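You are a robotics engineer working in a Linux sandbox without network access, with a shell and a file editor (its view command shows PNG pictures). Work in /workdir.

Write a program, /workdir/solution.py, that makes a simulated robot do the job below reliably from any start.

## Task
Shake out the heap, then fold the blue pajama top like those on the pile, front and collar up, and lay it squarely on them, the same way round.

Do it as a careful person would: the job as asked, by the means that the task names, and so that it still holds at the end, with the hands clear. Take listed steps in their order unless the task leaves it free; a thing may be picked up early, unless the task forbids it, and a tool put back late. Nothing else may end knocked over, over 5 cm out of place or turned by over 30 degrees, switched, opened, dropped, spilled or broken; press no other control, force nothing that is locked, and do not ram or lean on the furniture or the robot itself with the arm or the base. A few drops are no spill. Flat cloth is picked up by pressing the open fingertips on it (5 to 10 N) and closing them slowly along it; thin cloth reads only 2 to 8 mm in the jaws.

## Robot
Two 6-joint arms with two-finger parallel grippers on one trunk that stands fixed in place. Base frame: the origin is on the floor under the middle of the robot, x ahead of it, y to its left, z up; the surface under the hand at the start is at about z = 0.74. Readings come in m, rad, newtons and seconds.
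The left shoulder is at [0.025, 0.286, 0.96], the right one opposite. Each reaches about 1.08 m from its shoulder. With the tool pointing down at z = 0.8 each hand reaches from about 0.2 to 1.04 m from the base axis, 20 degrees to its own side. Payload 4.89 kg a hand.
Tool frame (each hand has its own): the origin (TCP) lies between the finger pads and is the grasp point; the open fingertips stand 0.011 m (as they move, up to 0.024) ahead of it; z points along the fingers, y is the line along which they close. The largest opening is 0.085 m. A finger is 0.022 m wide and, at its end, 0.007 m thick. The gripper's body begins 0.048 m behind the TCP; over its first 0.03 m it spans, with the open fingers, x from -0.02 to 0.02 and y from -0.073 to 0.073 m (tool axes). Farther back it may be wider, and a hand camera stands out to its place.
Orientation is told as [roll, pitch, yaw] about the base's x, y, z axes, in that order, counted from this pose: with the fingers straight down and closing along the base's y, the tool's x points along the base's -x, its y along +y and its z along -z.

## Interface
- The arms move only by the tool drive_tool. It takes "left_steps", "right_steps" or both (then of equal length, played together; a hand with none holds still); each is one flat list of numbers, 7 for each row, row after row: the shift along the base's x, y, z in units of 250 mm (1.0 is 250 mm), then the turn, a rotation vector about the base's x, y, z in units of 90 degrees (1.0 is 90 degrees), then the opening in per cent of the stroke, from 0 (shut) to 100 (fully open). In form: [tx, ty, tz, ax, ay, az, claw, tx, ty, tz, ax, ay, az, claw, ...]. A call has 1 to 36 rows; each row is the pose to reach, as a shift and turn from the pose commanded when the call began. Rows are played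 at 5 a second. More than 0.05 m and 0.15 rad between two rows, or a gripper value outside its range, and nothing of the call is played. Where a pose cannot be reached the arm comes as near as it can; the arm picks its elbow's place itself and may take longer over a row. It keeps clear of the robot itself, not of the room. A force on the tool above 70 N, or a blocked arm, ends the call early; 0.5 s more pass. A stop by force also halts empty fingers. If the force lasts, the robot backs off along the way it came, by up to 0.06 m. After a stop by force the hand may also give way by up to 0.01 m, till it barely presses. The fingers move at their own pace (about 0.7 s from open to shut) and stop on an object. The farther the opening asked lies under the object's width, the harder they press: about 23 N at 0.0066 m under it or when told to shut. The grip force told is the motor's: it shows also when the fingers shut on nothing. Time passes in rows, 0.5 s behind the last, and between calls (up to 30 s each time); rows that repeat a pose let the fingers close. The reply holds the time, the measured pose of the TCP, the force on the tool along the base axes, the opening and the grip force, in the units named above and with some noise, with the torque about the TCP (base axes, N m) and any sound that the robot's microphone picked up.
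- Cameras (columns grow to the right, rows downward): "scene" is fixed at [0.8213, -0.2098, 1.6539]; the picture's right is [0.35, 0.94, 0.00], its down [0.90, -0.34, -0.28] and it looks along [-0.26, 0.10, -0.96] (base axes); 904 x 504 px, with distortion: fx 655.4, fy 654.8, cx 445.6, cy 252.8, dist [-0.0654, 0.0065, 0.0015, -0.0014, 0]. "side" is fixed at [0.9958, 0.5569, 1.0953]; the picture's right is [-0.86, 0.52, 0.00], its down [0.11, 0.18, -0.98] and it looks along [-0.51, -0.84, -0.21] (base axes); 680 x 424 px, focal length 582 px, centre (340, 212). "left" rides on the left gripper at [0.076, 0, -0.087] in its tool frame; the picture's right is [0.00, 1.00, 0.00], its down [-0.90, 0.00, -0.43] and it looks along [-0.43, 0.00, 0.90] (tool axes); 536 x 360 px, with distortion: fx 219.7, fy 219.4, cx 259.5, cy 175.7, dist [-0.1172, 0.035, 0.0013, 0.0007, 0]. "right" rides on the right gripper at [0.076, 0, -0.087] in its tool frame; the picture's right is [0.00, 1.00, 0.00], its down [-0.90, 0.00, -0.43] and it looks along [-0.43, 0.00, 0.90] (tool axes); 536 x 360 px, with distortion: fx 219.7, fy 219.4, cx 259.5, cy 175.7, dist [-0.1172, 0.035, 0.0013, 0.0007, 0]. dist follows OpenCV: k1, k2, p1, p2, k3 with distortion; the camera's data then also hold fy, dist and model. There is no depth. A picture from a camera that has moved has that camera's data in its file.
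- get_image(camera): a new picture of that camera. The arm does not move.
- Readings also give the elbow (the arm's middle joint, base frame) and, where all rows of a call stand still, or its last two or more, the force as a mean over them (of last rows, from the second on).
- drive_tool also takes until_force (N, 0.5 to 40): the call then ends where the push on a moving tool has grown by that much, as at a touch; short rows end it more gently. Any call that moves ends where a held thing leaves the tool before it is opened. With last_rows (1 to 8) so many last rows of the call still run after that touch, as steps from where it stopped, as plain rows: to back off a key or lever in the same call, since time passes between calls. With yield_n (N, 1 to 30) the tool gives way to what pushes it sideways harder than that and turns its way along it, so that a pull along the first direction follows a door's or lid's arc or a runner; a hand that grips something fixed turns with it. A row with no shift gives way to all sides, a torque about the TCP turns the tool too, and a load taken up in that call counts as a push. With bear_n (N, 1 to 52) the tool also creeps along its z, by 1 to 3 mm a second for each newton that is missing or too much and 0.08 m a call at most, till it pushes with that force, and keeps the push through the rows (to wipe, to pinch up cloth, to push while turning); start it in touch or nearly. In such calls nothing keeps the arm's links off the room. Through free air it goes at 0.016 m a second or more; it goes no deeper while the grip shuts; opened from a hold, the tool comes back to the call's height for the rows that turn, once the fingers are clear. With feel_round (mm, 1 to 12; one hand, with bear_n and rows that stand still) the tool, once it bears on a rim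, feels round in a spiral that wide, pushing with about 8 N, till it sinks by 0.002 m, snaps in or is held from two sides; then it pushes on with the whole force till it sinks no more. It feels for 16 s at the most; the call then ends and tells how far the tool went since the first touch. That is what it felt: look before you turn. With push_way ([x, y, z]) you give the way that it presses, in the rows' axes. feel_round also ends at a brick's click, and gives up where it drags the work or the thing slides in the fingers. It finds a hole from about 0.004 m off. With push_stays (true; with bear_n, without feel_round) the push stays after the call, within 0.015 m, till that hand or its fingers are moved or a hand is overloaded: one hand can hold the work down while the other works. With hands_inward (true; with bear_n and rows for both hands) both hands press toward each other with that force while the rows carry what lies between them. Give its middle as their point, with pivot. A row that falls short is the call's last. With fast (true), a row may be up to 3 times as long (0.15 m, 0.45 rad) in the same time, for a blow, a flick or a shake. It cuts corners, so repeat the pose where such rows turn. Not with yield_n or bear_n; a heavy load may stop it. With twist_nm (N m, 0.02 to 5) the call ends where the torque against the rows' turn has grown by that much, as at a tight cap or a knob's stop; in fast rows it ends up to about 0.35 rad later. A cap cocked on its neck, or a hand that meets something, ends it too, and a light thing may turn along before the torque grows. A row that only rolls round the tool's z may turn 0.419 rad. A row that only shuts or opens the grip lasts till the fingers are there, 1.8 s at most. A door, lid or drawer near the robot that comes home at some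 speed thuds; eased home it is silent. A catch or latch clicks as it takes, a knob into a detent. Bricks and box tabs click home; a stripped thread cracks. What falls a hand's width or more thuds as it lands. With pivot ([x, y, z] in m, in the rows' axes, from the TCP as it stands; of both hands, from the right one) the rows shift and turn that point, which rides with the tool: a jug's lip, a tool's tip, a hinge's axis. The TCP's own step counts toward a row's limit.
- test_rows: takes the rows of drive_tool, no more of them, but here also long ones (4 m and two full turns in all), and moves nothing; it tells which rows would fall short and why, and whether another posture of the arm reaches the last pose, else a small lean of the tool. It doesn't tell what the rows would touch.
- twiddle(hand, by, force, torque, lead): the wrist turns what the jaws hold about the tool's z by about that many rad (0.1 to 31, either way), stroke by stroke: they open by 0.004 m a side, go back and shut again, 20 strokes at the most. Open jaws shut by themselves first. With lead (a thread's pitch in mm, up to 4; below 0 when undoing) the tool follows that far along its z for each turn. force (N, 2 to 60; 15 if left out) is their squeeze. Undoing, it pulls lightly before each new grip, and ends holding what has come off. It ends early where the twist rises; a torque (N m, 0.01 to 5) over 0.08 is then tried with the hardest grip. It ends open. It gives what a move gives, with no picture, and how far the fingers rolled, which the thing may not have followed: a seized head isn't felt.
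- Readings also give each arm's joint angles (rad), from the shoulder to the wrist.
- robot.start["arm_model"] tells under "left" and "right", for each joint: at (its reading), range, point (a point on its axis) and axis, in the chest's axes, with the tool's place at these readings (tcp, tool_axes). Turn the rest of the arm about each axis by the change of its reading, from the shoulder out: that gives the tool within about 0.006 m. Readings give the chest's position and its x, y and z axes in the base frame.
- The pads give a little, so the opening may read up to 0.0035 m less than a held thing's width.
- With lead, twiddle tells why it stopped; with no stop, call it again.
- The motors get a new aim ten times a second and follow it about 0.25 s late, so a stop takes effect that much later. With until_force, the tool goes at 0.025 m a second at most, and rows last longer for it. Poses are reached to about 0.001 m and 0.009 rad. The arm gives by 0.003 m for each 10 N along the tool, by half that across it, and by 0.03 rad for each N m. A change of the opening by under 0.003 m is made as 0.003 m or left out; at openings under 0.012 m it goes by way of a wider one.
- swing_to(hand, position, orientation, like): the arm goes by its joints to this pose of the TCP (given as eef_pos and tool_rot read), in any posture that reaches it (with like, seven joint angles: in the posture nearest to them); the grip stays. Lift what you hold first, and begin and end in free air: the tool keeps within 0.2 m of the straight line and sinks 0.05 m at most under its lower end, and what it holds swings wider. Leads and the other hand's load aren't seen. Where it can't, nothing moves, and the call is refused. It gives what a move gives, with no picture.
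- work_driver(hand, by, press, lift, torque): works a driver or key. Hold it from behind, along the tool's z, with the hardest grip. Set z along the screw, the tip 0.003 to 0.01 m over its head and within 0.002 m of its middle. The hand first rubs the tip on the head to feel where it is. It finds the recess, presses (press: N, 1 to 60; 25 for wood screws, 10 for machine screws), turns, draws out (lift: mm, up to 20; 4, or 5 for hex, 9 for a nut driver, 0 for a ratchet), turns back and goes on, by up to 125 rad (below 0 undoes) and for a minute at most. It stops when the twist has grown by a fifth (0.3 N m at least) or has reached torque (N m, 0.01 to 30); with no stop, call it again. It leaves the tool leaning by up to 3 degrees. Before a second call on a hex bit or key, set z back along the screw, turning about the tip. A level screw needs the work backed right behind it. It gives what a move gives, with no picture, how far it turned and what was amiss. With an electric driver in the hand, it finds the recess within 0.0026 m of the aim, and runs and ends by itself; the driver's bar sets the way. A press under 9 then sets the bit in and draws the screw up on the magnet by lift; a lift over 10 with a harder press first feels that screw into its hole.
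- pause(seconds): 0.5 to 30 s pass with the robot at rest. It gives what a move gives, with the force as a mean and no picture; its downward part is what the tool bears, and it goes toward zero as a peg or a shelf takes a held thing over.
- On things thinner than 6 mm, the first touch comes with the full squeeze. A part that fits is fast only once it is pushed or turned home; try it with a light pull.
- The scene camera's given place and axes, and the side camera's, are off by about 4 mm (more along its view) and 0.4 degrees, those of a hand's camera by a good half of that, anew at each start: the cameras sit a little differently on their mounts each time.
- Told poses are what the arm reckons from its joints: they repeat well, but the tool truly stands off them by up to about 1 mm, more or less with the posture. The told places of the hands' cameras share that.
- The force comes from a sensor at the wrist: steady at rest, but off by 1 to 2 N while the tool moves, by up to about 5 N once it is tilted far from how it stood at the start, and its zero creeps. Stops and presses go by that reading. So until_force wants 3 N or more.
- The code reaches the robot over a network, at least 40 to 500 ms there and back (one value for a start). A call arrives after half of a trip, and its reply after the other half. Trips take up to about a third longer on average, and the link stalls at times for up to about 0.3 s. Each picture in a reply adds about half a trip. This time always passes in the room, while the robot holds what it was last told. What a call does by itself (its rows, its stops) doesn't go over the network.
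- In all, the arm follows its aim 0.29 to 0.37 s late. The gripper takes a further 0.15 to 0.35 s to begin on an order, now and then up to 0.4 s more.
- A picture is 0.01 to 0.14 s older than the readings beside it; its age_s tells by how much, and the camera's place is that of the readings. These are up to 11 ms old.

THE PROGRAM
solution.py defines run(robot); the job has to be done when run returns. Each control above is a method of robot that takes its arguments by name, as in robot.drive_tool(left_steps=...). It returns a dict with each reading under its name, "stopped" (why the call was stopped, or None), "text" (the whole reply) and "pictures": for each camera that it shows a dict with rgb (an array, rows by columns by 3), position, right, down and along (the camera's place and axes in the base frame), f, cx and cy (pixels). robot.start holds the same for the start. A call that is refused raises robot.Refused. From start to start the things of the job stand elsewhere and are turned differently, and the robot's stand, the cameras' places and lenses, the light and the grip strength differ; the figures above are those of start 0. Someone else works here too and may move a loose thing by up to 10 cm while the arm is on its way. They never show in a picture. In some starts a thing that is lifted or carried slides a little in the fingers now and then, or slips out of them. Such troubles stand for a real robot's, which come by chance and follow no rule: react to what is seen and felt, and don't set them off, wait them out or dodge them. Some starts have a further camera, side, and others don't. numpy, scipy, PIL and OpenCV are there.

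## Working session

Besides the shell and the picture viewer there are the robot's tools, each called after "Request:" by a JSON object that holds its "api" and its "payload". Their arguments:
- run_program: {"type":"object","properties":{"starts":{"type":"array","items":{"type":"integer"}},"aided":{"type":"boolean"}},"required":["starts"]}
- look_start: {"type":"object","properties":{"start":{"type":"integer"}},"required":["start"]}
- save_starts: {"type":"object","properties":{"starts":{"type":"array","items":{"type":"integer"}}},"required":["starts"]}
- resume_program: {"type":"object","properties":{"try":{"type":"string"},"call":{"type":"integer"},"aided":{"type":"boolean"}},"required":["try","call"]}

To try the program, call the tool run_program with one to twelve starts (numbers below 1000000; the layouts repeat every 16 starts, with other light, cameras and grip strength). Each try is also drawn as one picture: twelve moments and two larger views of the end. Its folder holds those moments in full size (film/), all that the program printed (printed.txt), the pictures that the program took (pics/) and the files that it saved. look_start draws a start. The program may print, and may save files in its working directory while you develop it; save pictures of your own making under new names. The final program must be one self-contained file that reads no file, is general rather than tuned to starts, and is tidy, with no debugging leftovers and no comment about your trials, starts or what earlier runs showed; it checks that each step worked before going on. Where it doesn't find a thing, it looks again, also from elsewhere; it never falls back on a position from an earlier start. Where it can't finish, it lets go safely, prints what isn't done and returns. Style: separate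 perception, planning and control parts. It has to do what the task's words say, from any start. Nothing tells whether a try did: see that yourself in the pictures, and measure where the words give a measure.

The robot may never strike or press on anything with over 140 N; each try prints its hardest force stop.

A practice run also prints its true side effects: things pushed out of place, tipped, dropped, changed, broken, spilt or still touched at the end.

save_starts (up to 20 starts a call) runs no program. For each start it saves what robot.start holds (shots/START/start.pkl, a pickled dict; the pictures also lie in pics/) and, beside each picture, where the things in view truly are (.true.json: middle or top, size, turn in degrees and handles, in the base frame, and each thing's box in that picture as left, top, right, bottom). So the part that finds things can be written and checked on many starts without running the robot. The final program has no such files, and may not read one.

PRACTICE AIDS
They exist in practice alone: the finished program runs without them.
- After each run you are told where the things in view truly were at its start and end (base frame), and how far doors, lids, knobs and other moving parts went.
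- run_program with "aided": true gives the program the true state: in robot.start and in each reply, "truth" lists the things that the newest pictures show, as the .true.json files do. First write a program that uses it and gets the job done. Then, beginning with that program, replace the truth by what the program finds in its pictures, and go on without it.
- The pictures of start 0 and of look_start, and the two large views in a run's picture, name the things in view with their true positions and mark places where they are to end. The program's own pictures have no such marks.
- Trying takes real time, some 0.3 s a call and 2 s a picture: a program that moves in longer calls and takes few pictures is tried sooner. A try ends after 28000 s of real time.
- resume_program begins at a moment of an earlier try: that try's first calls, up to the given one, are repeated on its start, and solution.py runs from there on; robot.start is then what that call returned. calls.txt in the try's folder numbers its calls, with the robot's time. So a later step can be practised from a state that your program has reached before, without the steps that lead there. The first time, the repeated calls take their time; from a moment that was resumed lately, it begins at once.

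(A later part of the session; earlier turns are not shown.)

```bash
cd /workdir; wc -l src/*.py; cat src/base.py
```

```text
   31 src/act.py
   95 src/base.py
   16 src/e1.py
   31 src/e2.py
   72 src/e3.py
  241 src/e4.py
   57 src/model.py
  113 src/vis.py
  656 total
import time, json, pickle
import numpy as np
import cv2
from scipy.spatial.transform import Rotation as Rot
HANDS=('left','right')
SIDE={'left':1,'right':-1}
OTHER={'left':'right','right':'left'}
TZ=0.74
cv2.setNumThreads(1)
LOGF=open('log.txt','a')
def log(*a):
    print(*[np.round(x,3).tolist() if isinstance(x,(np.ndarray,float,np.floating)) else x for x in a],file=LOGF,flush=True)
def rpy(r=0,p=0,y=0): return Rot.from_euler('xyz',[r,p,y])
def unit(v):
    v=np.asarray(v,float); return v/max(np.linalg.norm(v),1e-9)
def wrap(a): return (a+np.pi)%(2*np.pi)-np.pi
def heading(h,p): return np.arctan2(p[1]-0.42*SIDE[h],p[0]-0.06)
def stretch(h,p,a):
    w=np.asarray(p)-0.242*a-[0.06,0.42*SIDE[h],0.96]
    r=np.sqrt(max(w[0]**2+w[1]**2-0.134**2,1e-6)); th=np.arctan2(w[1],w[0])+SIDE[h]*np.arctan2(0.134,r)
    e=np.array([np.cos(th),np.sin(th),0]); t=unit([-a[2],a@e])
    return np.linalg.norm(np.array([r,w[2]])-0.1*t)
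REACH=0.795
def lean(h,p,t):
    a=heading(h,p); return Rot.from_rotvec(t*np.array([np.sin(a),-np.cos(a),0]))
def leaned(h,p,rot,t0=0.,tmax=1.5,lim=REACH):
    for t in np.arange(t0,tmax,0.05):
        r=lean(h,p,t)*rot
        if stretch(h,p,r.apply([0,0,-1]))<lim: return r
    log('unreachable',h,np.array(p)); return r
def ext(g): return np.sqrt(0.0571**2-(g/2-0.005)**2)-0.032
class Lost(Exception): pass
class Arms:
    def __init__(s,robot):
        s.robot=robot; s.last=robot.start; s.t0=time.time(); s.n=0
        s.pos={};s.rot={};s.claw={}
        for h in HANDS:
            s.sync(h); g=s.last[h+'_finger_gap']
            s.claw[h]=0. if s.last[h+'_finger_force']>5 else min(100.,g/0.085*100)
    def sync(s,h):
        s.pos[h]=np.array(s.last[h+'_eef_pos'],float); s.rot[h]=Rot.from_euler('xyz',s.last[h+'_tool_rot'])
    def play(s,paths,**kw):
        n=max(len(p) for p in paths.values())
        for i in range(0,n,36):
            args={}
            for h,p in paths.items():
                rows=[]
                for q,r,c in p[i:i+36]:
                    rows+=list((q-s.pos[h])/0.25)+list((r*s.rot[h].inv()).as_rotvec()/(np.pi/2))+[float(np.clip(c,0,100))]
                args[h+'_steps']=[float(v) for v in rows]
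            s.last=s.robot.drive_tool(**args,**kw); s.n+=1
            short=False
            for h,p in paths.items():
                q,r,c=p[min(i+35,len(p)-1)]
                s.pos[h],s.rot[h],s.claw[h]=np.array(q),r,c
                if s.last['stopped'] or np.linalg.norm(q-s.last[h+'_eef_pos'])>0.02:
                    log('  resync',h,q,s.last[h+'_eef_pos'],s.last['stopped']); short=True
                    s.sync(h)
            s.short=short
            if short: break
        return s.last
    def path(s,ways,step,turn):
        hs=[h for h in HANDS if any(h in w for w in ways)]
        cur={h:(s.pos[h],s.rot[h],s.claw[h]) for h in hs}; out={h:[] for h in hs}
        for w in ways:
            tgt={}
            for h in hs:
                t=list(w.get(h,()))+[None]*3
                tgt[h]=tuple(cur[h][i] if t[i] is None else (np.array(t[i],float) if i==0 else t[i]) for i in range(3))
            st=w.get('step',step)
            n=max([w.get('n',1)]+[int(np.ceil(max(np.linalg.norm(tgt[h][0]-cur[h][0])/st,(tgt[h][1]*cur[h][1].inv()).magnitude()/turn))) for h in hs])
            for h in hs:
                rv=(tgt[h][1]*cur[h][1].inv()).as_rotvec()
                for k in range(1,n+1):
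                    f=k/n
                    q=cur[h][0]+f*(tgt[h][0]-cur[h][0]);r=Rot.from_rotvec(rv*f)*cur[h][1]
                    if k<n: r=leaned(h,q,r,tmax=0.16,lim=0.808)
                    out[h].append((q,r,cur[h][2]+f*(tgt[h][2]-cur[h][2])))
            cur=tgt
        return out
    def go(s,*ways,step=0.11,turn=0.29,**kw):
        if not kw: kw={'fast':True}
        return s.play(s.path(ways,step,turn),**kw)
    def show(s,tag=''):
        L=s.last
        log(tag,'#%d t=%.1f/%.0f/%.0f'%(s.n,L['time'],time.time()-s.t0,time.process_time()),*['%s p%s F%s gap %.4f gf %.0f|'%(h[0],L[h+'_eef_pos'],L[h+'_wrist_force'],L[h+'_finger_gap'],L[h+'_finger_force']) for h in HANDS])
    def look(s,*cams):
        out={}
        for c in cams:
            try: r=s.robot.get_image(camera=c)
            except s.robot.Refused: continue
            out.update(r['pictures']); s.n+=1
            for t in r.get('truth') or []:
                if 'blue' in t['name']: s.truth=t
        return out
```

```bash
cd /workdir; cat src/vis.py src/model.py
```

```text
def project(p, P):
    d = np.asarray(P,np.float32)-np.asarray(p['position'],np.float32)
    c = cv2.transform(d,np.array([p['right'],p['down'],p['along']],np.float32))
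    z=np.maximum(c[...,2],1e-3); x=c[...,0]/z; y=c[...,1]/z
    xn,yn=x,y
    k = p.get('dist')
    r2=np.minimum(x*x+y*y,9)
    if k is not None:
        k=[float(v) for v in k]
        s=1+k[0]*r2+k[1]*r2*r2+k[4]*r2**3
        x,y = x*s+2*k[2]*x*y+k[3]*(r2+2*x*x), y*s+k[2]*(r2+2*y*y)+2*k[3]*x*y
    u,v=p['f']*x+p['cx'], p.get('fy',p['f'])*y+p['cy']
    H,W=p['rgb'].shape[:2]
    ok=(r2<3)&(u>1)&(v>1)&(u<W-2)&(v<H-2)
    return u.astype(np.float32),v.astype(np.float32),ok,xn,yn,z*np.sqrt(1+r2)
X0,X1,Y0,Y1,RES=0.36,1.3,-1.0,0.9,0.002
GX,GY=np.meshgrid(np.arange(X0,X1,RES,dtype=np.float32),np.arange(Y0,Y1,RES,dtype=np.float32),indexing='ij')
def top(p,z,hand):
    u,v,ok,x,y,d=project(p,np.dstack([GX,GY,np.full_like(GX,z)]))
    if hand:
        x,y=np.abs(u-p['cx'])/p['f'],(v-p['cy'])/p['f']
        ok&=~(((y>0.12)&(x>0.32)&(x<0.48+0.75*(y-0.12)))|((y>0.35)&(x>0.32))|(y>0.58))
    h=p['position'][2]-z
    w=ok*(p['f']/d*np.sqrt(h/d))
    return cv2.remap(p['rgb'],u,v,cv2.INTER_LINEAR),w
def blueness(im):
    f=im.astype(np.float32)+3
    r,g,b=f[...,0],f[...,1],f[...,2]
    return (b-r)/(b+r)-np.maximum(0,(g-r)-(b-g))/(b+r)
def largest(m):
    m=cv2.morphologyEx(m.astype(np.uint8),cv2.MORPH_OPEN,np.ones((3,3),np.uint8))
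    n,l,st,_=cv2.connectedComponentsWithStats(m)
    if n<2: return m>0
    m=(l==1+np.argmax(st[1:,4])).astype(np.uint8)
    cv2.drawContours(m,cv2.findContours(m,cv2.RETR_EXTERNAL,cv2.CHAIN_APPROX_SIMPLE)[0],-1,1,-1)
    return m>0
def mosaic(pics,z=TZ+0.005):
    best=np.zeros_like(GX);im=np.zeros(GX.shape+(3,),np.uint8)
    for c,p in pics.items():
        t,w=top(p,z,c in HANDS); b=w>best
        s=t[::4,::4][((w>0)&(GX>0.6)&(GX<1.1)&(GY>-0.6)&(GY<0.35))[::4,::4]].astype(float)
        s=s[s[:,1]>=np.percentile(s[:,1],60)]
        im[b]=np.clip(t[b]*(np.array([200,188,158])/np.median(s,0)),0,255); best=np.maximum(best,w)
    return im,best>0
def cloth(im): return largest(cv2.GaussianBlur(blueness(im),(0,0),0.8)>0.10)
def pinkness(im):
    f=im.astype(np.float32)+3
    r,g,b=f[...,0],f[...,1],f[...,2]
    return (r+b-2*g)/(r+b+2*g)
def pts(m): return np.argwhere(m)*RES+[X0,Y0]
def cell(p): return np.round((np.asarray(p)-[X0,Y0])/RES).astype(int)
def tip(P,d,inset=0.022):
    t=P[np.argmax(P@unit(d))]
    near=P[np.linalg.norm(P-t,axis=1)<0.05]
    u=unit(near.mean(0)-t)
    return t+inset*u,u
def table_edges(pics,m):
    c=cell(pts(m).mean(0));D=[[],[]]
    for p in pics.values():
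        t,w=top(p,TZ,True)
        L=np.log(cv2.GaussianBlur(t.astype(np.float32),(0,0),1.2).sum(-1)+20)
        L[cv2.erode(((w>0)&~m).astype(np.uint8),np.ones((11,11),np.uint8))==0]=np.nan
        for a in (0,1): D[a].append(np.roll(L,-2,a)-np.roll(L,2,a))
    def first(D,start,step):
        prof=np.array([abs(np.nanmedian(d)) if np.isfinite(d).sum()>20 else 0 for d in D])
        for i in range(start,len(prof)-1 if step>0 else 0,step):
            if prof[i]>0.07 and prof[i]>=prof[i+step]: return i
    i=first(np.hstack([d[:,c[1]-150:c[1]+150] for d in D[0]]),c[0]-30,-1)
    j=first(np.vstack([d[i+10:i+130] for d in D[1]]).T,c[1]+30,1)
    return X0+i*RES,Y0+(j or GX.shape[1])*RES
def dump(name,im,marks=(),polys=()):
    im=im.copy()
    for p in polys: cv2.polylines(im,[cell(p)[:,::-1].astype(np.int32)],True,(0,255,0),1)
    for p,t in marks:
        c=cell(p[:2]);cv2.circle(im,(int(c[1]),int(c[0])),2,(255,0,0),-1);cv2.putText(im,t,(int(c[1])+3,int(c[0])),0,0.4,(255,255,0),1)
    cv2.imwrite(name+'.png',im[:,:,::-1])
def corners(m,r=0.024):
    C=max(cv2.findContours(m.astype(np.uint8),cv2.RETR_EXTERNAL,cv2.CHAIN_APPROX_NONE)[0],key=len)[:,0,::-1]
    k=int(r/RES);o=np.argwhere(np.hypot(*np.mgrid[-k:k+1,-k:k+1])<=k)-k
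    V=np.pad(m,k)[C[:,None,0]+o[:,0]+k,C[:,None,1]+o[:,1]+k]
    U=V@o.astype(float);U/=np.maximum(np.linalg.norm(U,axis=1,keepdims=True),1e-9)
    return C*RES+[X0,Y0],V.mean(1),U
def snap(cn,q,r=0.075):
    C,f,U=cn;d=np.linalg.norm(C-q,axis=1);i=np.argmin(f+2.0*d+10*(d>r))
    return (C[i],U[i]) if d[i]<=r and f[i]<0.44 else None
def print_area(im,m):
    inner=cv2.erode(m.astype(np.uint8),np.ones((7,7),np.uint8))>0
    return (inner&(im[...,0]>150)).sum()*RES**2
def line_fit(P):
    "u = a + b*v robust"
    w=np.ones(len(P))
    for _ in range(6):
        c=np.polyfit(P[:,0],P[:,1],1,w=w);w=1/np.sqrt(1+((np.polyval(c,P[:,0])-P[:,1])/0.004)**2)
    return c
def body_frame(m):
    "frame of a top lying hem near: origin mid hem, b toward the collar"
    P=pts(m);b=np.array([1.,0]);O=np.array([P[:,0].min(),P[:,1].mean()])
    for _ in range(3):
        a=np.array([-b[1],b[0]]);v,u=(P-O)@b,(P-O)@a
        v0=np.median([v[np.abs(u-s)<0.004].min() for s in np.arange(-0.09,0.091,0.01) if (np.abs(u-s)<0.004).any()]);v-=v0
        rows=[(s,u[k].min(),u[k].max()) for s in np.r_[np.arange(0.03,0.2,0.01)] for k in [np.abs(v-s)<0.003] if k.any()]
        rows=np.array(rows);mid=np.c_[rows[:,0],rows[:,1:].mean(1)]
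        k=v>v.max()-0.035;neck=(u[k].min()+u[k].max())/2
        u0=np.median(mid[:,1]);slope=(neck-u0)/(v.max()-0.115)
        O=O+v0*b+(u0-slope*0.115)*a;b=unit(b+slope*a)
    a=np.array([-b[1],b[0]]);v,u=(P-O)@b,(P-O)@a
    return dict(O=O,a=a,b=b,u=u,v=v,length=v.max(),width=np.median(rows[:,2]-rows[:,1]),rows=rows)
def find_pile(im,seen,xn):
    m=largest((cv2.GaussianBlur(pinkness(im),(0,0),1)>0.05)&(GX>xn)&seen)
    P=pts(m);c,(w,l),a=cv2.minAreaRect(P.astype(np.float32));a=np.radians(a)
    if w<l: w,l,a=l,w,a+np.pi/2
    b=np.array([np.cos(a),np.sin(a)]);b*=np.sign(b[0])
    return dict(c=np.array(c),b=b,length=w,width=l,P=P)
from scipy.optimize import minimize
HALF=np.array([[0.167,0.0],[0.171,0.255],[0.208,0.243],[0.263,0.328],[0.150,0.418],[0.070,0.452],[0.057,0.465],[0.025,0.446]])
OUTLINE=np.vstack([HALF,HALF[::-1]*[-1,1]])-[0,0.23]
NAMES=['H','A','C','S','T','n','N','m'];NAMES=NAMES+NAMES[::-1]
def turn(a): return np.array([[np.cos(a),-np.sin(a)],[np.sin(a),np.cos(a)]])
def clip_poly(P,d):
    out=[]
    for i in range(len(P)):
        if d[i-1]*d[i]<0: out.append(P[i-1]+(P[i]-P[i-1])*d[i-1]/(d[i-1]-d[i]))
        if d[i]<=0: out.append(P[i])
    return np.array(out).reshape(-1,2)
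def folded(phi,rho):
    n=np.array([np.cos(phi),np.sin(phi)]);d=OUTLINE@n-rho
    a,b=clip_poly(OUTLINE,d),clip_poly(OUTLINE,-d)
    b=b-2*np.outer(b@n-rho,n)
    return [p for p in (a,b) if len(p)>2],OUTLINE-2*np.outer(np.maximum(d,0),n),d>0
CELL=0.004;NB=180
def raster(polys,c):
    m=np.zeros((NB,NB),np.uint8)
    for p in polys: cv2.fillPoly(m,[np.round((((p-c)/CELL)+NB/2)[:,::-1]*16).astype(np.int32)],1,shift=4)
    return m
ANG=np.arange(72)*2*np.pi/72
RAYS=np.arange(0,NB//2-2)[None,:,None]*np.stack([np.cos(ANG),np.sin(ANG)],1)[:,None,:]
def signature(m):
    M=cv2.moments(m,True);c=np.array([M['m01'],M['m10']])/M['m00']
    ij=np.clip(np.round(RAYS+c).astype(int),0,NB-1)
    return (c-NB/2)*CELL,m[ij[...,0],ij[...,1]].sum(1)*CELL
_lib=[]
def library():
    if not _lib:
        keys=[(phi,rho) for rho in np.arange(0.01,0.27,0.02) for phi in np.arange(0,2*np.pi,np.pi/24)]
        s=[signature(raster(folded(*k)[0],0)) for k in keys]
        _lib.extend([np.array(keys),np.array([a for a,b in s]),np.array([b for a,b in s],np.float32)])
    return _lib
def fit(mask,n=8):
    c=pts(mask).mean(0)
    g=(np.arange(NB)-NB/2)*CELL
    u,v=np.meshgrid((g+c[1]-Y0)/RES,(g+c[0]-X0)/RES)
    m=cv2.remap(mask.astype(np.uint8),u.astype(np.float32),v.astype(np.float32),cv2.INTER_NEAREST)
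    W=np.where(m,cv2.distanceTransform(m,cv2.DIST_L2,3),cv2.distanceTransform(1-m,cv2.DIST_L2,3))
    W=np.minimum(W,6).astype(np.float32)
    keys,cen,sig=library();_,s=signature(m)
    E=np.stack([np.abs(sig-np.roll(s,-k).astype(np.float32)).mean(1) for k in range(72)],1)
    def place(x):
        polys,kp,fl=folded(x[0],x[1]);R=turn(x[2]);t=c+x[3:]
        return [p@R.T+t for p in polys],kp@R.T+t,fl
    def cost(x): return float(W[raster(place(x)[0],c)!=m].sum())
    out=[];seen=[]
    for idx in np.argsort(E,axis=None)[:600]:
        i,k=divmod(idx,72);x=np.r_[keys[i],ANG[k],-turn(ANG[k])@cen[i]];kp=place(x)[1]
        if any(min(np.abs(kp-q).max(),np.abs(kp[::-1]-q).max())<0.09 for q in seen): continue
        seen.append(kp)
        r=minimize(cost,x,method='Nelder-Mead',options=dict(initial_simplex=x+np.vstack([np.zeros(5),np.diag([.1,.015,.08,.01,.01])]),maxfev=120))
        polys,kp,fl=place(r.x);t=raster(polys,c)
        out.append(dict(cost=r.fun,iou=(t&m).sum()/(t|m).sum(),polys=polys,kp=kp,flap=fl,x=r.x))
        if len(out)>=n: break
    return sorted(out,key=lambda o:o['cost'])
```

```bash
cd /workdir; cat src/act.py
```

```text
def ang(v): return np.arctan2(v[1],v[0])
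def perp(v): return np.array([-v[1],v[0]])
def pinch_pose(h,p,c,tilt=0.,slack=1.5,yaw0=None):
    """closing along c as far as reach allows; tilt: preferred lean along perp(c)"""
    hd=heading(h,p)+0.2*SIDE[h]; opts=[]; yaw0=hd if yaw0 is None else yaw0
    for k in (0,1):
        for da in np.arange(-slack,slack+0.01,0.15):
            yaw=hd+wrap(ang(c)+np.pi/2+k*np.pi+da-hd)
            if abs(yaw-hd)<2.3:
                for t in np.arange(-0.65,0.66,0.05):
                    opts.append((1.5*abs(da)+abs(t-tilt*(1-2*k))+0.1*abs(yaw-yaw0),yaw,t))
    for cost,yaw,t in sorted(opts):
        a=np.array([np.sin(t)*np.cos(yaw),np.sin(t)*np.sin(yaw),-np.cos(t)])
        q=np.array([p[0],p[1],TZ])-0.023*a
        if stretch(h,q,a)<REACH and stretch(h,q+[0,0,0.07],a)<REACH: return cost,yaw,t
def tcp_at(p,r,z,g):
    "TCP that puts the fingertips' middle over p and the hand's lowest point at height z"
    e=ext(g);M=r.as_matrix()@np.diag([-1.,1,-1])
    K=[[x,y,e] for x in(-.011,.011) for y in(-g/2-.007,g/2+.007)]+[[x,y,-0.048] for x in(-.02,.02) for y in(-.073,.073)]+[[0.095,y,-0.075] for y in(-.02,.02)]
    low=(np.array(K)@M[2]).min()
    return np.array([p[0]-e*M[0,2],p[1]-e*M[1,2],z-low])
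def pinch(A,tg,g=0.035,zt=TZ-0.0015,pre=()):
    "tg: hand->(xy,(cost,yaw,tilt))"
    R={h:rpy(0,-b[2],b[1]) for h,(p,b) in tg.items()}
    for h,(p,b) in tg.items(): A.yaw[h]=b[1];log('pinch at',h,p,'yaw',b[1],'tilt',b[2])
    G=g if isinstance(g,dict) else {h:g for h in tg}
    def at(dz,f=1,**k): return {**{h:(tcp_at(p,R[h],zt+dz,G[h]*f),R[h],G[h]*f/0.085*100) for h,(p,b) in tg.items()},**k}
    A.go(*pre,at(0.07),at(0.015),at(0.003),at(0),at(0,0.66),at(0,0.33),at(0,0));A.show('pinch')
    return not A.short and all(A.last[h+'_finger_gap']>0.0012 for h in tg)
def view_pose(h,y,x,z=1.17): return ([x,y,z],rpy(0,-0.15,0),100)
def release(hs,g=50): return [{h:(None,None,g) for h in hs},{}]
```

```bash
cd /workdir; cat src/e4.py
```

```text
class Job:
    def __init__(J,robot):
        J.A=A=Arms(robot);A.yaw={};A.truth=None;J.cnt=0;J.var=int(abs(robot.start['left_eef_pos'][0])*1e4+0.5)
        J.nh=0
    def survey(J,tag,hs=HANDS,z=TZ+0.004,move=True):
        A=J.A
        if move:
            up={h:(np.r_[A.pos[h][:2],TZ+0.13],) for h in hs if A.pos[h][2]<TZ+0.1}
            A.go(*([up] if up else []),{h:J.VIEW[h] for h in hs})
        J.pics=A.look(*hs); J.im,J.seen=mosaic(J.pics,z); J.m=cloth(J.im); J.P=pts(J.m); J.tag=tag
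        t=A.truth; log(tag,'#',A.n,'area',J.m.sum()*RES**2,t and (t['own_corners'],t['neck'],t['lies_open'],t['top_z']))
        J.cnt+=1;J.draw()
    def draw(J,polys=(),marks=()):
        t=J.A.truth
        dump('v%02d_%s'%(J.cnt,J.tag),J.im,(list(zip(t['own_corners']+[t['neck']],'HHSSN')) if t else [])+list(marks),polys)
    def setup(J):
        J.VIEW={'left':view_pose('left',0.25,0.58),'right':view_pose('right',-0.35,0.58)}
        J.survey('start')
        J.xn,J.yl=table_edges(J.pics,J.m);J.yp=find_pile(J.im,J.seen,J.xn)['P'][:,1].max()
        J.yc=float(np.clip(0,J.yp+0.27,J.yl-0.3)); log('table',J.xn,J.yl,'pile',J.yp,'yc',J.yc,'var',J.var%2,J.var%3)
        J.VIEW={h:view_pose(h,J.yc+0.13*SIDE[h],J.xn+0.09) for h in HANDS}
    def drop(J):
        A=J.A;log('drop')
        held=[h for h in HANDS if A.claw[h]<5 and A.last[h+'_finger_gap']>0.001]
        if len(held)==1 and A.pos[held[0]][2]>TZ+0.1:
            h=held[0];o=OTHER[h];q=np.array([J.xn+0.22,J.yc+0.05*SIDE[h],A.pos[h][2]]);e=np.array([J.xn+0.22,J.yc+0.2*SIDE[h],TZ+0.08])
            A.go({o:view_pose(o,J.yc-0.4*SIDE[h],J.xn)},{h:(q,leaned(h,q,rpy(0,0,A.yaw[h])))},{h:(e,rpy(0,0,A.yaw[h]))})
        A.go(*release(HANDS,60))
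    def tips(J):
        C,f,U=corners(J.m);out=[]
        for i in np.argsort(f):
            if f[i]<0.45 and all(np.linalg.norm(C[i]-t)>0.05 for t,u in out): out.append((C[i],U[i]))
        return out
    def tip_grip(J,h,t,inset=0.018):
        p=t[0]+inset*t[1];b=pinch_pose(h,p,perp(t[1]))
        return b and (p,b)
    def hang(J):
        "hang from a tip, then from the lowest; ends with both holding"
        A=J.A;c=J.P.mean(0);opts=[]
        for t in J.tips():
            for h in HANDS:
                g=J.tip_grip(h,t)
                if g: opts.append((np.linalg.norm(t[0]-c)-0.03*g[1][0]-(t[0][1]<J.yp+0.07),h,g))
        _,h,g=max(opts,key=lambda o:o[0]);o=OTHER[h]
        if not pinch(A,{h:g},pre=[{o:view_pose(o,J.yc-0.4*SIDE[h],J.xn)}]): return
        xl=J.xn+0.19
        for k in range(3):
            o=OTHER[h]; s=SIDE[h];lane=J.yc if h=='left' else min(J.yc,0.)
            q=np.array([xl,lane-s*0.12,1.36]); R=leaned(h,q,rpy(0,0,np.clip(A.yaw[h],-0.8,0.8)),0.8)
            e=np.array([xl,lane+s*0.33,TZ+(0.12 if k==0 else 0.18)])
            A.go(*(release([o]) if k else []),{h:(A.pos[h]+[0,0,0.1],),o:view_pose(o,lane-s*0.45,J.xn+0.03,1.1)},{h:(q,R)},*[w for dz in (-0.14,0,-0.14,0) for w in ({h:(q+[0,0,dz],),'step':0.145},{})],
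                 {h:(e,rpy(0,0,np.clip(A.yaw[h],-0.8,0.8))),o:view_pose(o,lane-s*0.2,J.xn+0.07,1.1),'step':0.08});A.show('trail')
            if A.short: return
            J.survey('trail',[o],move=False)
            t,u=tip(J.P,[0,-s],0);L=np.linalg.norm(e-[*t,TZ+0.02]);log('chord',L)
            g=J.tip_grip(o,(t,u))
            if not g or not pinch(A,{o:g}): return
            if L>0.42 or (k>=1 and L>0.33) or k==2:
                J.ref={o:ang(u),h:None};return L
            h=o
    def spread(J,span,depth,way,stretch_to=None,final=False):
        "both hands hold: lift, tauten, shake, lay"
        A=J.A;d=A.pos['left'][:2]-A.pos['right'][:2];a0=np.pi/2+wrap(ang(d)-np.pi/2);c0=(A.pos['left']+A.pos['right'])[:2]/2;s0=np.linalg.norm(d)
        Y={}
        for h in HANDS:
            Y[h]=A.yaw[h]+np.pi/2-a0 if J.ref[h] is None else A.yaw[h]+wrap(-SIDE[h]*np.pi/2-J.ref[h])
            Y[h]=float(np.clip(Y[h],-1.9,1.9))
        def pose(c,z,a=np.pi/2,s=None,low=False,**k):
            for h in HANDS:
                q=np.r_[np.array(c)+SIDE[h]*(s or span)/2*np.array([np.cos(a),np.sin(a)]),z]
                r=leaned(h,q,rpy(0,0,float(np.clip(Y[h]+a-np.pi/2,-2.3,2.3))))
                k[h]=(tcp_at(q,r,z,0.04),r) if low else (q,r)
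            return k
        zt=TZ+depth+0.05;cm=np.array([J.xn+0.24,J.yc]);n=max(1,int(abs(a0-np.pi/2)/0.5)+1)
        W=[{h:(A.pos[h]+[0,0,0.05],) for h in HANDS}]+[pose(c0+(cm-c0)*f,TZ+0.08+(zt-TZ-0.08)*f**0.5,a0+(np.pi/2-a0)*f,min(s0,span)) for f in np.arange(1,n+1)/n]+[pose(cm,zt)]
        if stretch_to:
            A.go(*W);A.show('up')
            if A.short: return False
            A.go(pose(cm,zt,s=stretch_to),step=0.03,turn=0.1,until_force=3);A.show('taut')
            if 'left the tool' in (A.last['stopped'] or ''): return False
            span=A.pos['left'][1]-A.pos['right'][1]-0.015;log('span',span);W=[pose(cm,zt)]
        top=pose(cm+[0.03,0],zt+0.12);base={h:(pose(cm,zt)[h][0],top[h][1]) for h in HANDS}
        W+=[base]+[w for _ in range(1 if final else 2) for w in ({**top,'step':0.145},{},{**base,'step':0.145},{})]
        if way=='toward':
            x0=min(1.06-max(0,J.yc)*0.4,J.xn+depth+0.14);end=[J.xn+0.04,J.yc]
            W+=[pose([x0,J.yc],zt-0.02,step=0.09),pose([J.xn+0.09,J.yc],TZ+0.07,step=0.065),pose(end,TZ+(0.002 if final else 0.012),low=True,step=0.035)]
        elif way=='away':
            W+=[pose([J.xn+0.03,J.yc],zt-0.03,step=0.07),{},pose([J.xn+depth+0.06,J.yc],TZ+0.015,low=True,step=0.065)]
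        else:
            xm=J.xn+0.2
            W+=[pose([xm,J.yc/2],zt,np.pi/2*f) for f in (0.67,0.33)]+[pose([xm,-0.03],zt-0.03,0),{},pose([xm,0.32],TZ+0.015,0,low=True,step=0.065)]
        A.go(*W,*release(HANDS,50));A.show('laid '+way)
        return not A.short
    def pair(J,ts):
        best=None
        for l,r in (ts,ts[::-1]):
            d=l[0]-r[0]
            if d[1]<-0.05 or np.linalg.norm(d)<0.2: continue
            g={'left':J.tip_grip('left',l),'right':J.tip_grip('right',r)}
            if all(g.values()) and (best is None or d[1]>best[0]): best=(d[1],g,{'left':ang(l[1]),'right':ang(r[1])})
        return best and best[1:]
    def by_tips(J,ts,depth,way,maxspan=0.52):
        pr=J.pair(ts)
        if not pr: return False
        g,J.ref=pr;d=np.linalg.norm(g['left'][0]-g['right'][0]);J.marks+=[(v[0],'x') for v in g.values()];J.draw(J.polys,J.marks)
        if not(pinch(J.A,g) and J.spread(min(d-0.03,0.42),depth,way,maxspan)): J.drop()
        return True
    def by_hem(J,ts,b):
        A=J.A;a=unit(ts[0][0]-ts[1][0]);b=perp(a)*np.sign(perp(a)@b)
        if a@perp(b)<0: ts=ts[::-1];a=-a
        if a[1]<-0.3: ts=ts[::-1];a=-a;log('flip lay')
        tg={};G={};J.nh+=1
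        for h,t in zip(HANDS,ts):
            v=(J.var+J.nh+(h=='left'))%3
            G[h],ins=[(0.03,0.022),(0.045,0.018),(0.045,0.032)][v];log('hem variant',h,v)
            p=t[0]-SIDE[h]*ins*a+0.012*b;pp=pinch_pose(h,p,a,slack=0.9)
            if not pp: return False
            tg[h]=(p,pp)
        J.marks+=[(v[0],'x') for v in tg.values()];J.draw(J.polys,J.marks)
        J.ref={h:None for h in HANDS};d=np.linalg.norm(tg['left'][0]-tg['right'][0])
        clean=np.linalg.norm(ts[0][0]-ts[1][0])>0.30
        if not(pinch(A,tg,G) and J.spread(d-0.025,0.46,'toward',None if clean else 0.33,final=True)): J.drop()
        else: J.hemlaid=True
        return True
    def open_up(J):
        for it in range(11):
            hemlaid,J.hemlaid=getattr(J,'hemlaid',False),False
            area=J.m.sum()*RES**2;done=False;J.polys=();J.marks=[]
            if area>0.06:
                F=fit(J.m)[0];kp=F['kp'];J.polys=F['polys'];cn=corners(J.m);moon=print_area(J.im,J.m)
                n=np.array([np.cos(F['x'][0]),np.sin(F['x'][0])]);off=OUTLINE@n-F['x'][1]
                def key(i):
                    if len(F['polys'])>1 and abs(off[i])>0.06:
                        other=F['polys'][0 if F['flap'][i] else 1].astype(np.float32)
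                        if cv2.pointPolygonTest(other,tuple(map(float,kp[i])),True)>0.015: return None
                    return snap(cn,kp[i])
                H=[key(0),key(15)];S=[key(3),key(12)]
                b=unit(kp[1]+kp[14]-kp[0]-kp[15])
                log('fit iou',F['iou'],'cost',F['cost'],'off',off[[0,15,3,12]],'H',[bool(t) for t in H],'S',[bool(t) for t in S],'moon',moon*1e4)
                J.draw(J.polys)
                if hemlaid and area>0.115:
                    B=body_frame(J.m);log('body',B['O'],B['b'],'len',B['length'],'width',B['width'])
                    W=lambda u,v: B['O']+u*B['a']+v*B['b']
                    if B['length']>0.38 and B['width']>0.28:
                        S=[snap(cn,W(s*0.263,B['length']-0.135),0.1) for s in (1,-1)];H=[snap(cn,W(s*0.167,0)) for s in (1,-1)]
                        if moon>0.0005: done=all(S) and J.by_tips(S,0.35,'aside')
                        elif J.nh<2 and all(H): done=J.by_hem(H,B['b'])
                        elif B['length']>0.435 or J.nh>=3: return B
                        else: done=all(S) and J.by_tips(S,0.35,'away')
                if not done and F['iou']>0.8:
                    trailing=all(H) and off[0]*off[15]>0 and min(abs(off[0]),abs(off[15]))>0.08
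                    done=(trailing and J.by_hem(H,b)) or (all(S) and J.by_tips(S,0.35,'away')) or (all(H) and J.by_hem(H,b))
                if not done:
                    T=J.tips();c=[(np.linalg.norm(s[0]-t[0])+0.5*abs(s[0][0]-t[0][0]),i,j) for i,s in enumerate(T) for j,t in enumerate(T[:i])]
                    for _,i,j in sorted(c)[::-1][:5]:
                        if J.by_tips([T[i],T[j]],0.42,'toward'): done=True;break
            if not done:
                L=J.hang()
                if not(L and J.spread(L-0.03,0.40,'toward',0.53)): J.drop()
            J.survey('open')
    def fold_side(J,B,s,w=0.10):
        A=J.A;own='left' if s>0 else 'right';o=OTHER[own];O,a,b=B['O'],B['a'],B['b']
        u,v=s*((J.P-O)@a),(J.P-O)@b
        k=(v>0.2);k&=u>u[k].max()-0.03;us,vs=u[k].max()-0.018,v[k].mean()
        k=(v>0.015)&(v<0.045);uh=u[k].max()-0.011;k=np.abs(u-uh)<0.006;vh=v[k].min()+0.024
        W=lambda u,v: O+s*u*a+v*b
        src={own:(us,vs),o:(uh,vh)};tg={}
        for h,(uu,vv) in src.items():
            pp=pinch_pose(h,W(uu,vv),b,tilt=-s*(0.3 if h==own else 0.3),slack=0.6,yaw0=-SIDE[h]*np.pi/2)
            tg[h]=(W(uu,vv),pp)
        J.draw(marks=[(t[0],'x') for t in tg.values()])
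        if not pinch(A,tg,0.032): J.drop();return False
        R0=dict(A.rot);ways=[]
        for th in np.linspace(0,np.pi,9)[1:]:
            wy={}
            for h,(uu,vv) in src.items():
                r=uu-w;p=W(w+r*np.cos(th)-0.004*th/np.pi,vv);z=TZ+0.008*th/np.pi+max(0.6*r,0.04)*np.sin(th)
                rot=Rot.from_rotvec(np.r_[b,0]*s*th/np.pi*(0.3 if h==own else 1.1))*R0[h]
                rot=leaned(h,np.r_[p,z+0.03],rot)
                wy[h]=(tcp_at(p,rot,z,0.02),rot)
            ways.append(wy)
        A.go(*ways,{},*release(HANDS,35),{h:(ways[-1][h][0]+np.r_[-s*a*0.02,0.06],) for h in HANDS});A.show('side')
        return not A.short
    def fold_half(J,B):
        A=J.A;O,a,b=B['O'],B['a'],B['b'];u,v=(J.P-O)@a,(J.P-O)@b
        k=(v>v.min()+0.02)&(v<v.min()+0.06);tg={};vf=v.max()-0.238
        for h in HANDS:
            s=SIDE[h];uu=(s*u[k]).max()-0.028;vv=v[np.abs(s*u-uu)<0.015].min()+0.012
            tg[h]=(O+s*uu*a+vv*b,(0,ang(b)-s*0.6,0.55))
        J.draw(marks=[(t[0],'x') for t in tg.values()])
        if not pinch(A,tg,0.036): J.drop();return False
        R0=dict(A.rot);edge=J.var%2
        pull=(O+vf*b)[0]-J.xn-(0.06 if edge else 0.13);ways=[{h:(A.pos[h]+[0,0,0.03],) for h in HANDS},{**{h:(A.pos[h]+np.r_[-b*pull,0.03],) for h in HANDS},'step':0.04}]
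        for th in np.linspace(0,np.pi,11)[1:]:
            wy={}
            for h in HANDS:
                p0=tg[h][0];r=vf-(p0-O)@b;p=p0+b*(r-r*np.cos(th)-pull);z=TZ+0.03-0.015*th/np.pi+0.72*r*np.sin(th)
                rot=Rot.from_rotvec(np.r_[a,0]*th/np.pi*0.9)*R0[h];rot=leaned(h,np.r_[p,z+0.03],rot)
                wy[h]=(tcp_at(p,rot,z,0.02),rot)
            ways.append(wy)
        A.go(*ways,{},*release(HANDS,40),{h:(ways[-1][h][0]+np.r_[b*0.02,0.07],) for h in HANDS});A.show('half')
        return not A.short
    def packet(J):
        c,(w,l),a=cv2.minAreaRect(J.P.astype(np.float32));a=np.radians(a)
        if abs(np.cos(a))<0.707: w,l,a=l,w,a+np.pi/2
        b=np.array([np.cos(a),np.sin(a)]);b*=np.sign(b[0]);log('packet',np.array(c),ang(b),'len',w,'width',l,'fill',len(J.P)*RES**2/w/l)
        return np.array(c),b,w,l
    def look_pile(J,c,z,tag):
        q=np.array([c[0]-0.08,c[1],1.06]);J.A.go({'right':(q,leaned('right',q,rpy()),100)})
        J.survey(tag,['right'],z,move=False)
    def carry(J):
        A=J.A;h='right';c,b,L,Wd=J.packet();edge=J.var%2
        pile=find_pile(J.im,J.seen,J.xn);J.look_pile(pile['c'],0.779,'pile');pile=find_pile(J.im,J.seen,J.xn);log('pile',pile['c'],ang(pile['b']),pile['length'],pile['width'])
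        e=c-b*L/2;away={'left':view_pose('left',J.yc+0.35,J.xn+0.05)}
        if edge:
            p=e+b*0.06;r=rpy(0,0,ang(b));d=b*(e[0]-(J.xn-0.042))
            A.go({**away,h:(tcp_at(p,r,TZ+0.06,0.085),r,100)},{h:(tcp_at(p,r,TZ+0.018,0.085),)},{h:(tcp_at(p,r,TZ+0.005,0.085),),'n':3},{});A.show('press')
            A.go({h:(A.pos[h]-np.r_[d,0],),'step':0.025},{},{h:(A.pos[h]-np.r_[d,-0.08],)});A.show('slid')
            J.survey('edge',[h],TZ+0.008);c,b,L,Wd=J.packet();e=c-b*L/2
            r=rpy(0,0,ang(b))*rpy(0,-1.35,0)*rpy(0,0,np.pi/2);p=np.r_[J.xn-0.028,(e+b*(J.xn-0.028-e[0]))[1],TZ+0.004];ax=r.apply([0,0,-1])
            A.go({h:(p-ax*0.08+[0,0,0.08],r,80)},{h:(p-ax*0.07,)},{h:(p,),'step':0.025},{},{h:(None,None,0)});A.show('clamp');A.yaw[h]=ang(b)+np.pi/2;bite=p[0]-e[0]
        else:
            p=e+b*0.018;r=rpy(0,0,ang(b))*rpy(0,0.1,0)*rpy(0,0,np.pi/2)
            def at(dz,g): return {h:(tcp_at(p,r,TZ+dz,g),r,g/0.085*100)}
            A.go({**away,**at(0.08,0.055)},at(0.02,0.055),at(0.004,0.055),at(0,0.055),at(0,0.04),at(0,0.025),at(0,0.012),at(0,0));A.show('clamp');bite=0.012
        pb=pile['b'];far=pile['c']+pb*L/2;near=pile['c']-pb*(L/2-bite)
        def T(t,roll): return rpy(0,0,ang(pb))*rpy(0,-t,0)*rpy(0,0,roll)
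        q1=np.r_[c-b*0.05,TZ+0.30];q2=np.r_[far+pb*0.03,0.781+L+0.03];q3=np.r_[near,0.781+0.028];mid=(q1+q2)/2
        A.go({h:(A.pos[h]+[0,0,0.03],)},{h:(q1,T(0.1,np.pi/2)),'step':0.05});A.show('lifted');A.look('left','side')
        if A.short: return
        A.go({h:(mid,leaned(h,mid,T(0.1,0))),'step':0.06},{h:(q2,leaned(h,q2,T(0.2,-np.pi/2))),'step':0.06},{'n':3});A.look('side')
        A.go({h:(q3+np.r_[pb*0.03,0.03],T(0.9,-np.pi/2)),'step':0.035},{h:(q3,T(1.1,-np.pi/2)),'step':0.02});A.show('placed');A.look('side')
        A.go({h:(None,None,40)},{},{h:(q3-np.r_[pb*0.07,-0.01],),'step':0.03},{h:(q3-np.r_[pb*0.08,-0.12],)})
        J.look_pile(pile['c'],0.795,'end');J.packet();A.look('scene','side')
def run(robot):
    J=Job(robot);J.setup();B=J.open_up()
    if B is None: print('not open');return
    for s in (1,-1):
        J.fold_side(B,s);J.survey('side')
    J.fold_half(B);J.survey('half',z=TZ+0.012)
    J.carry()
```

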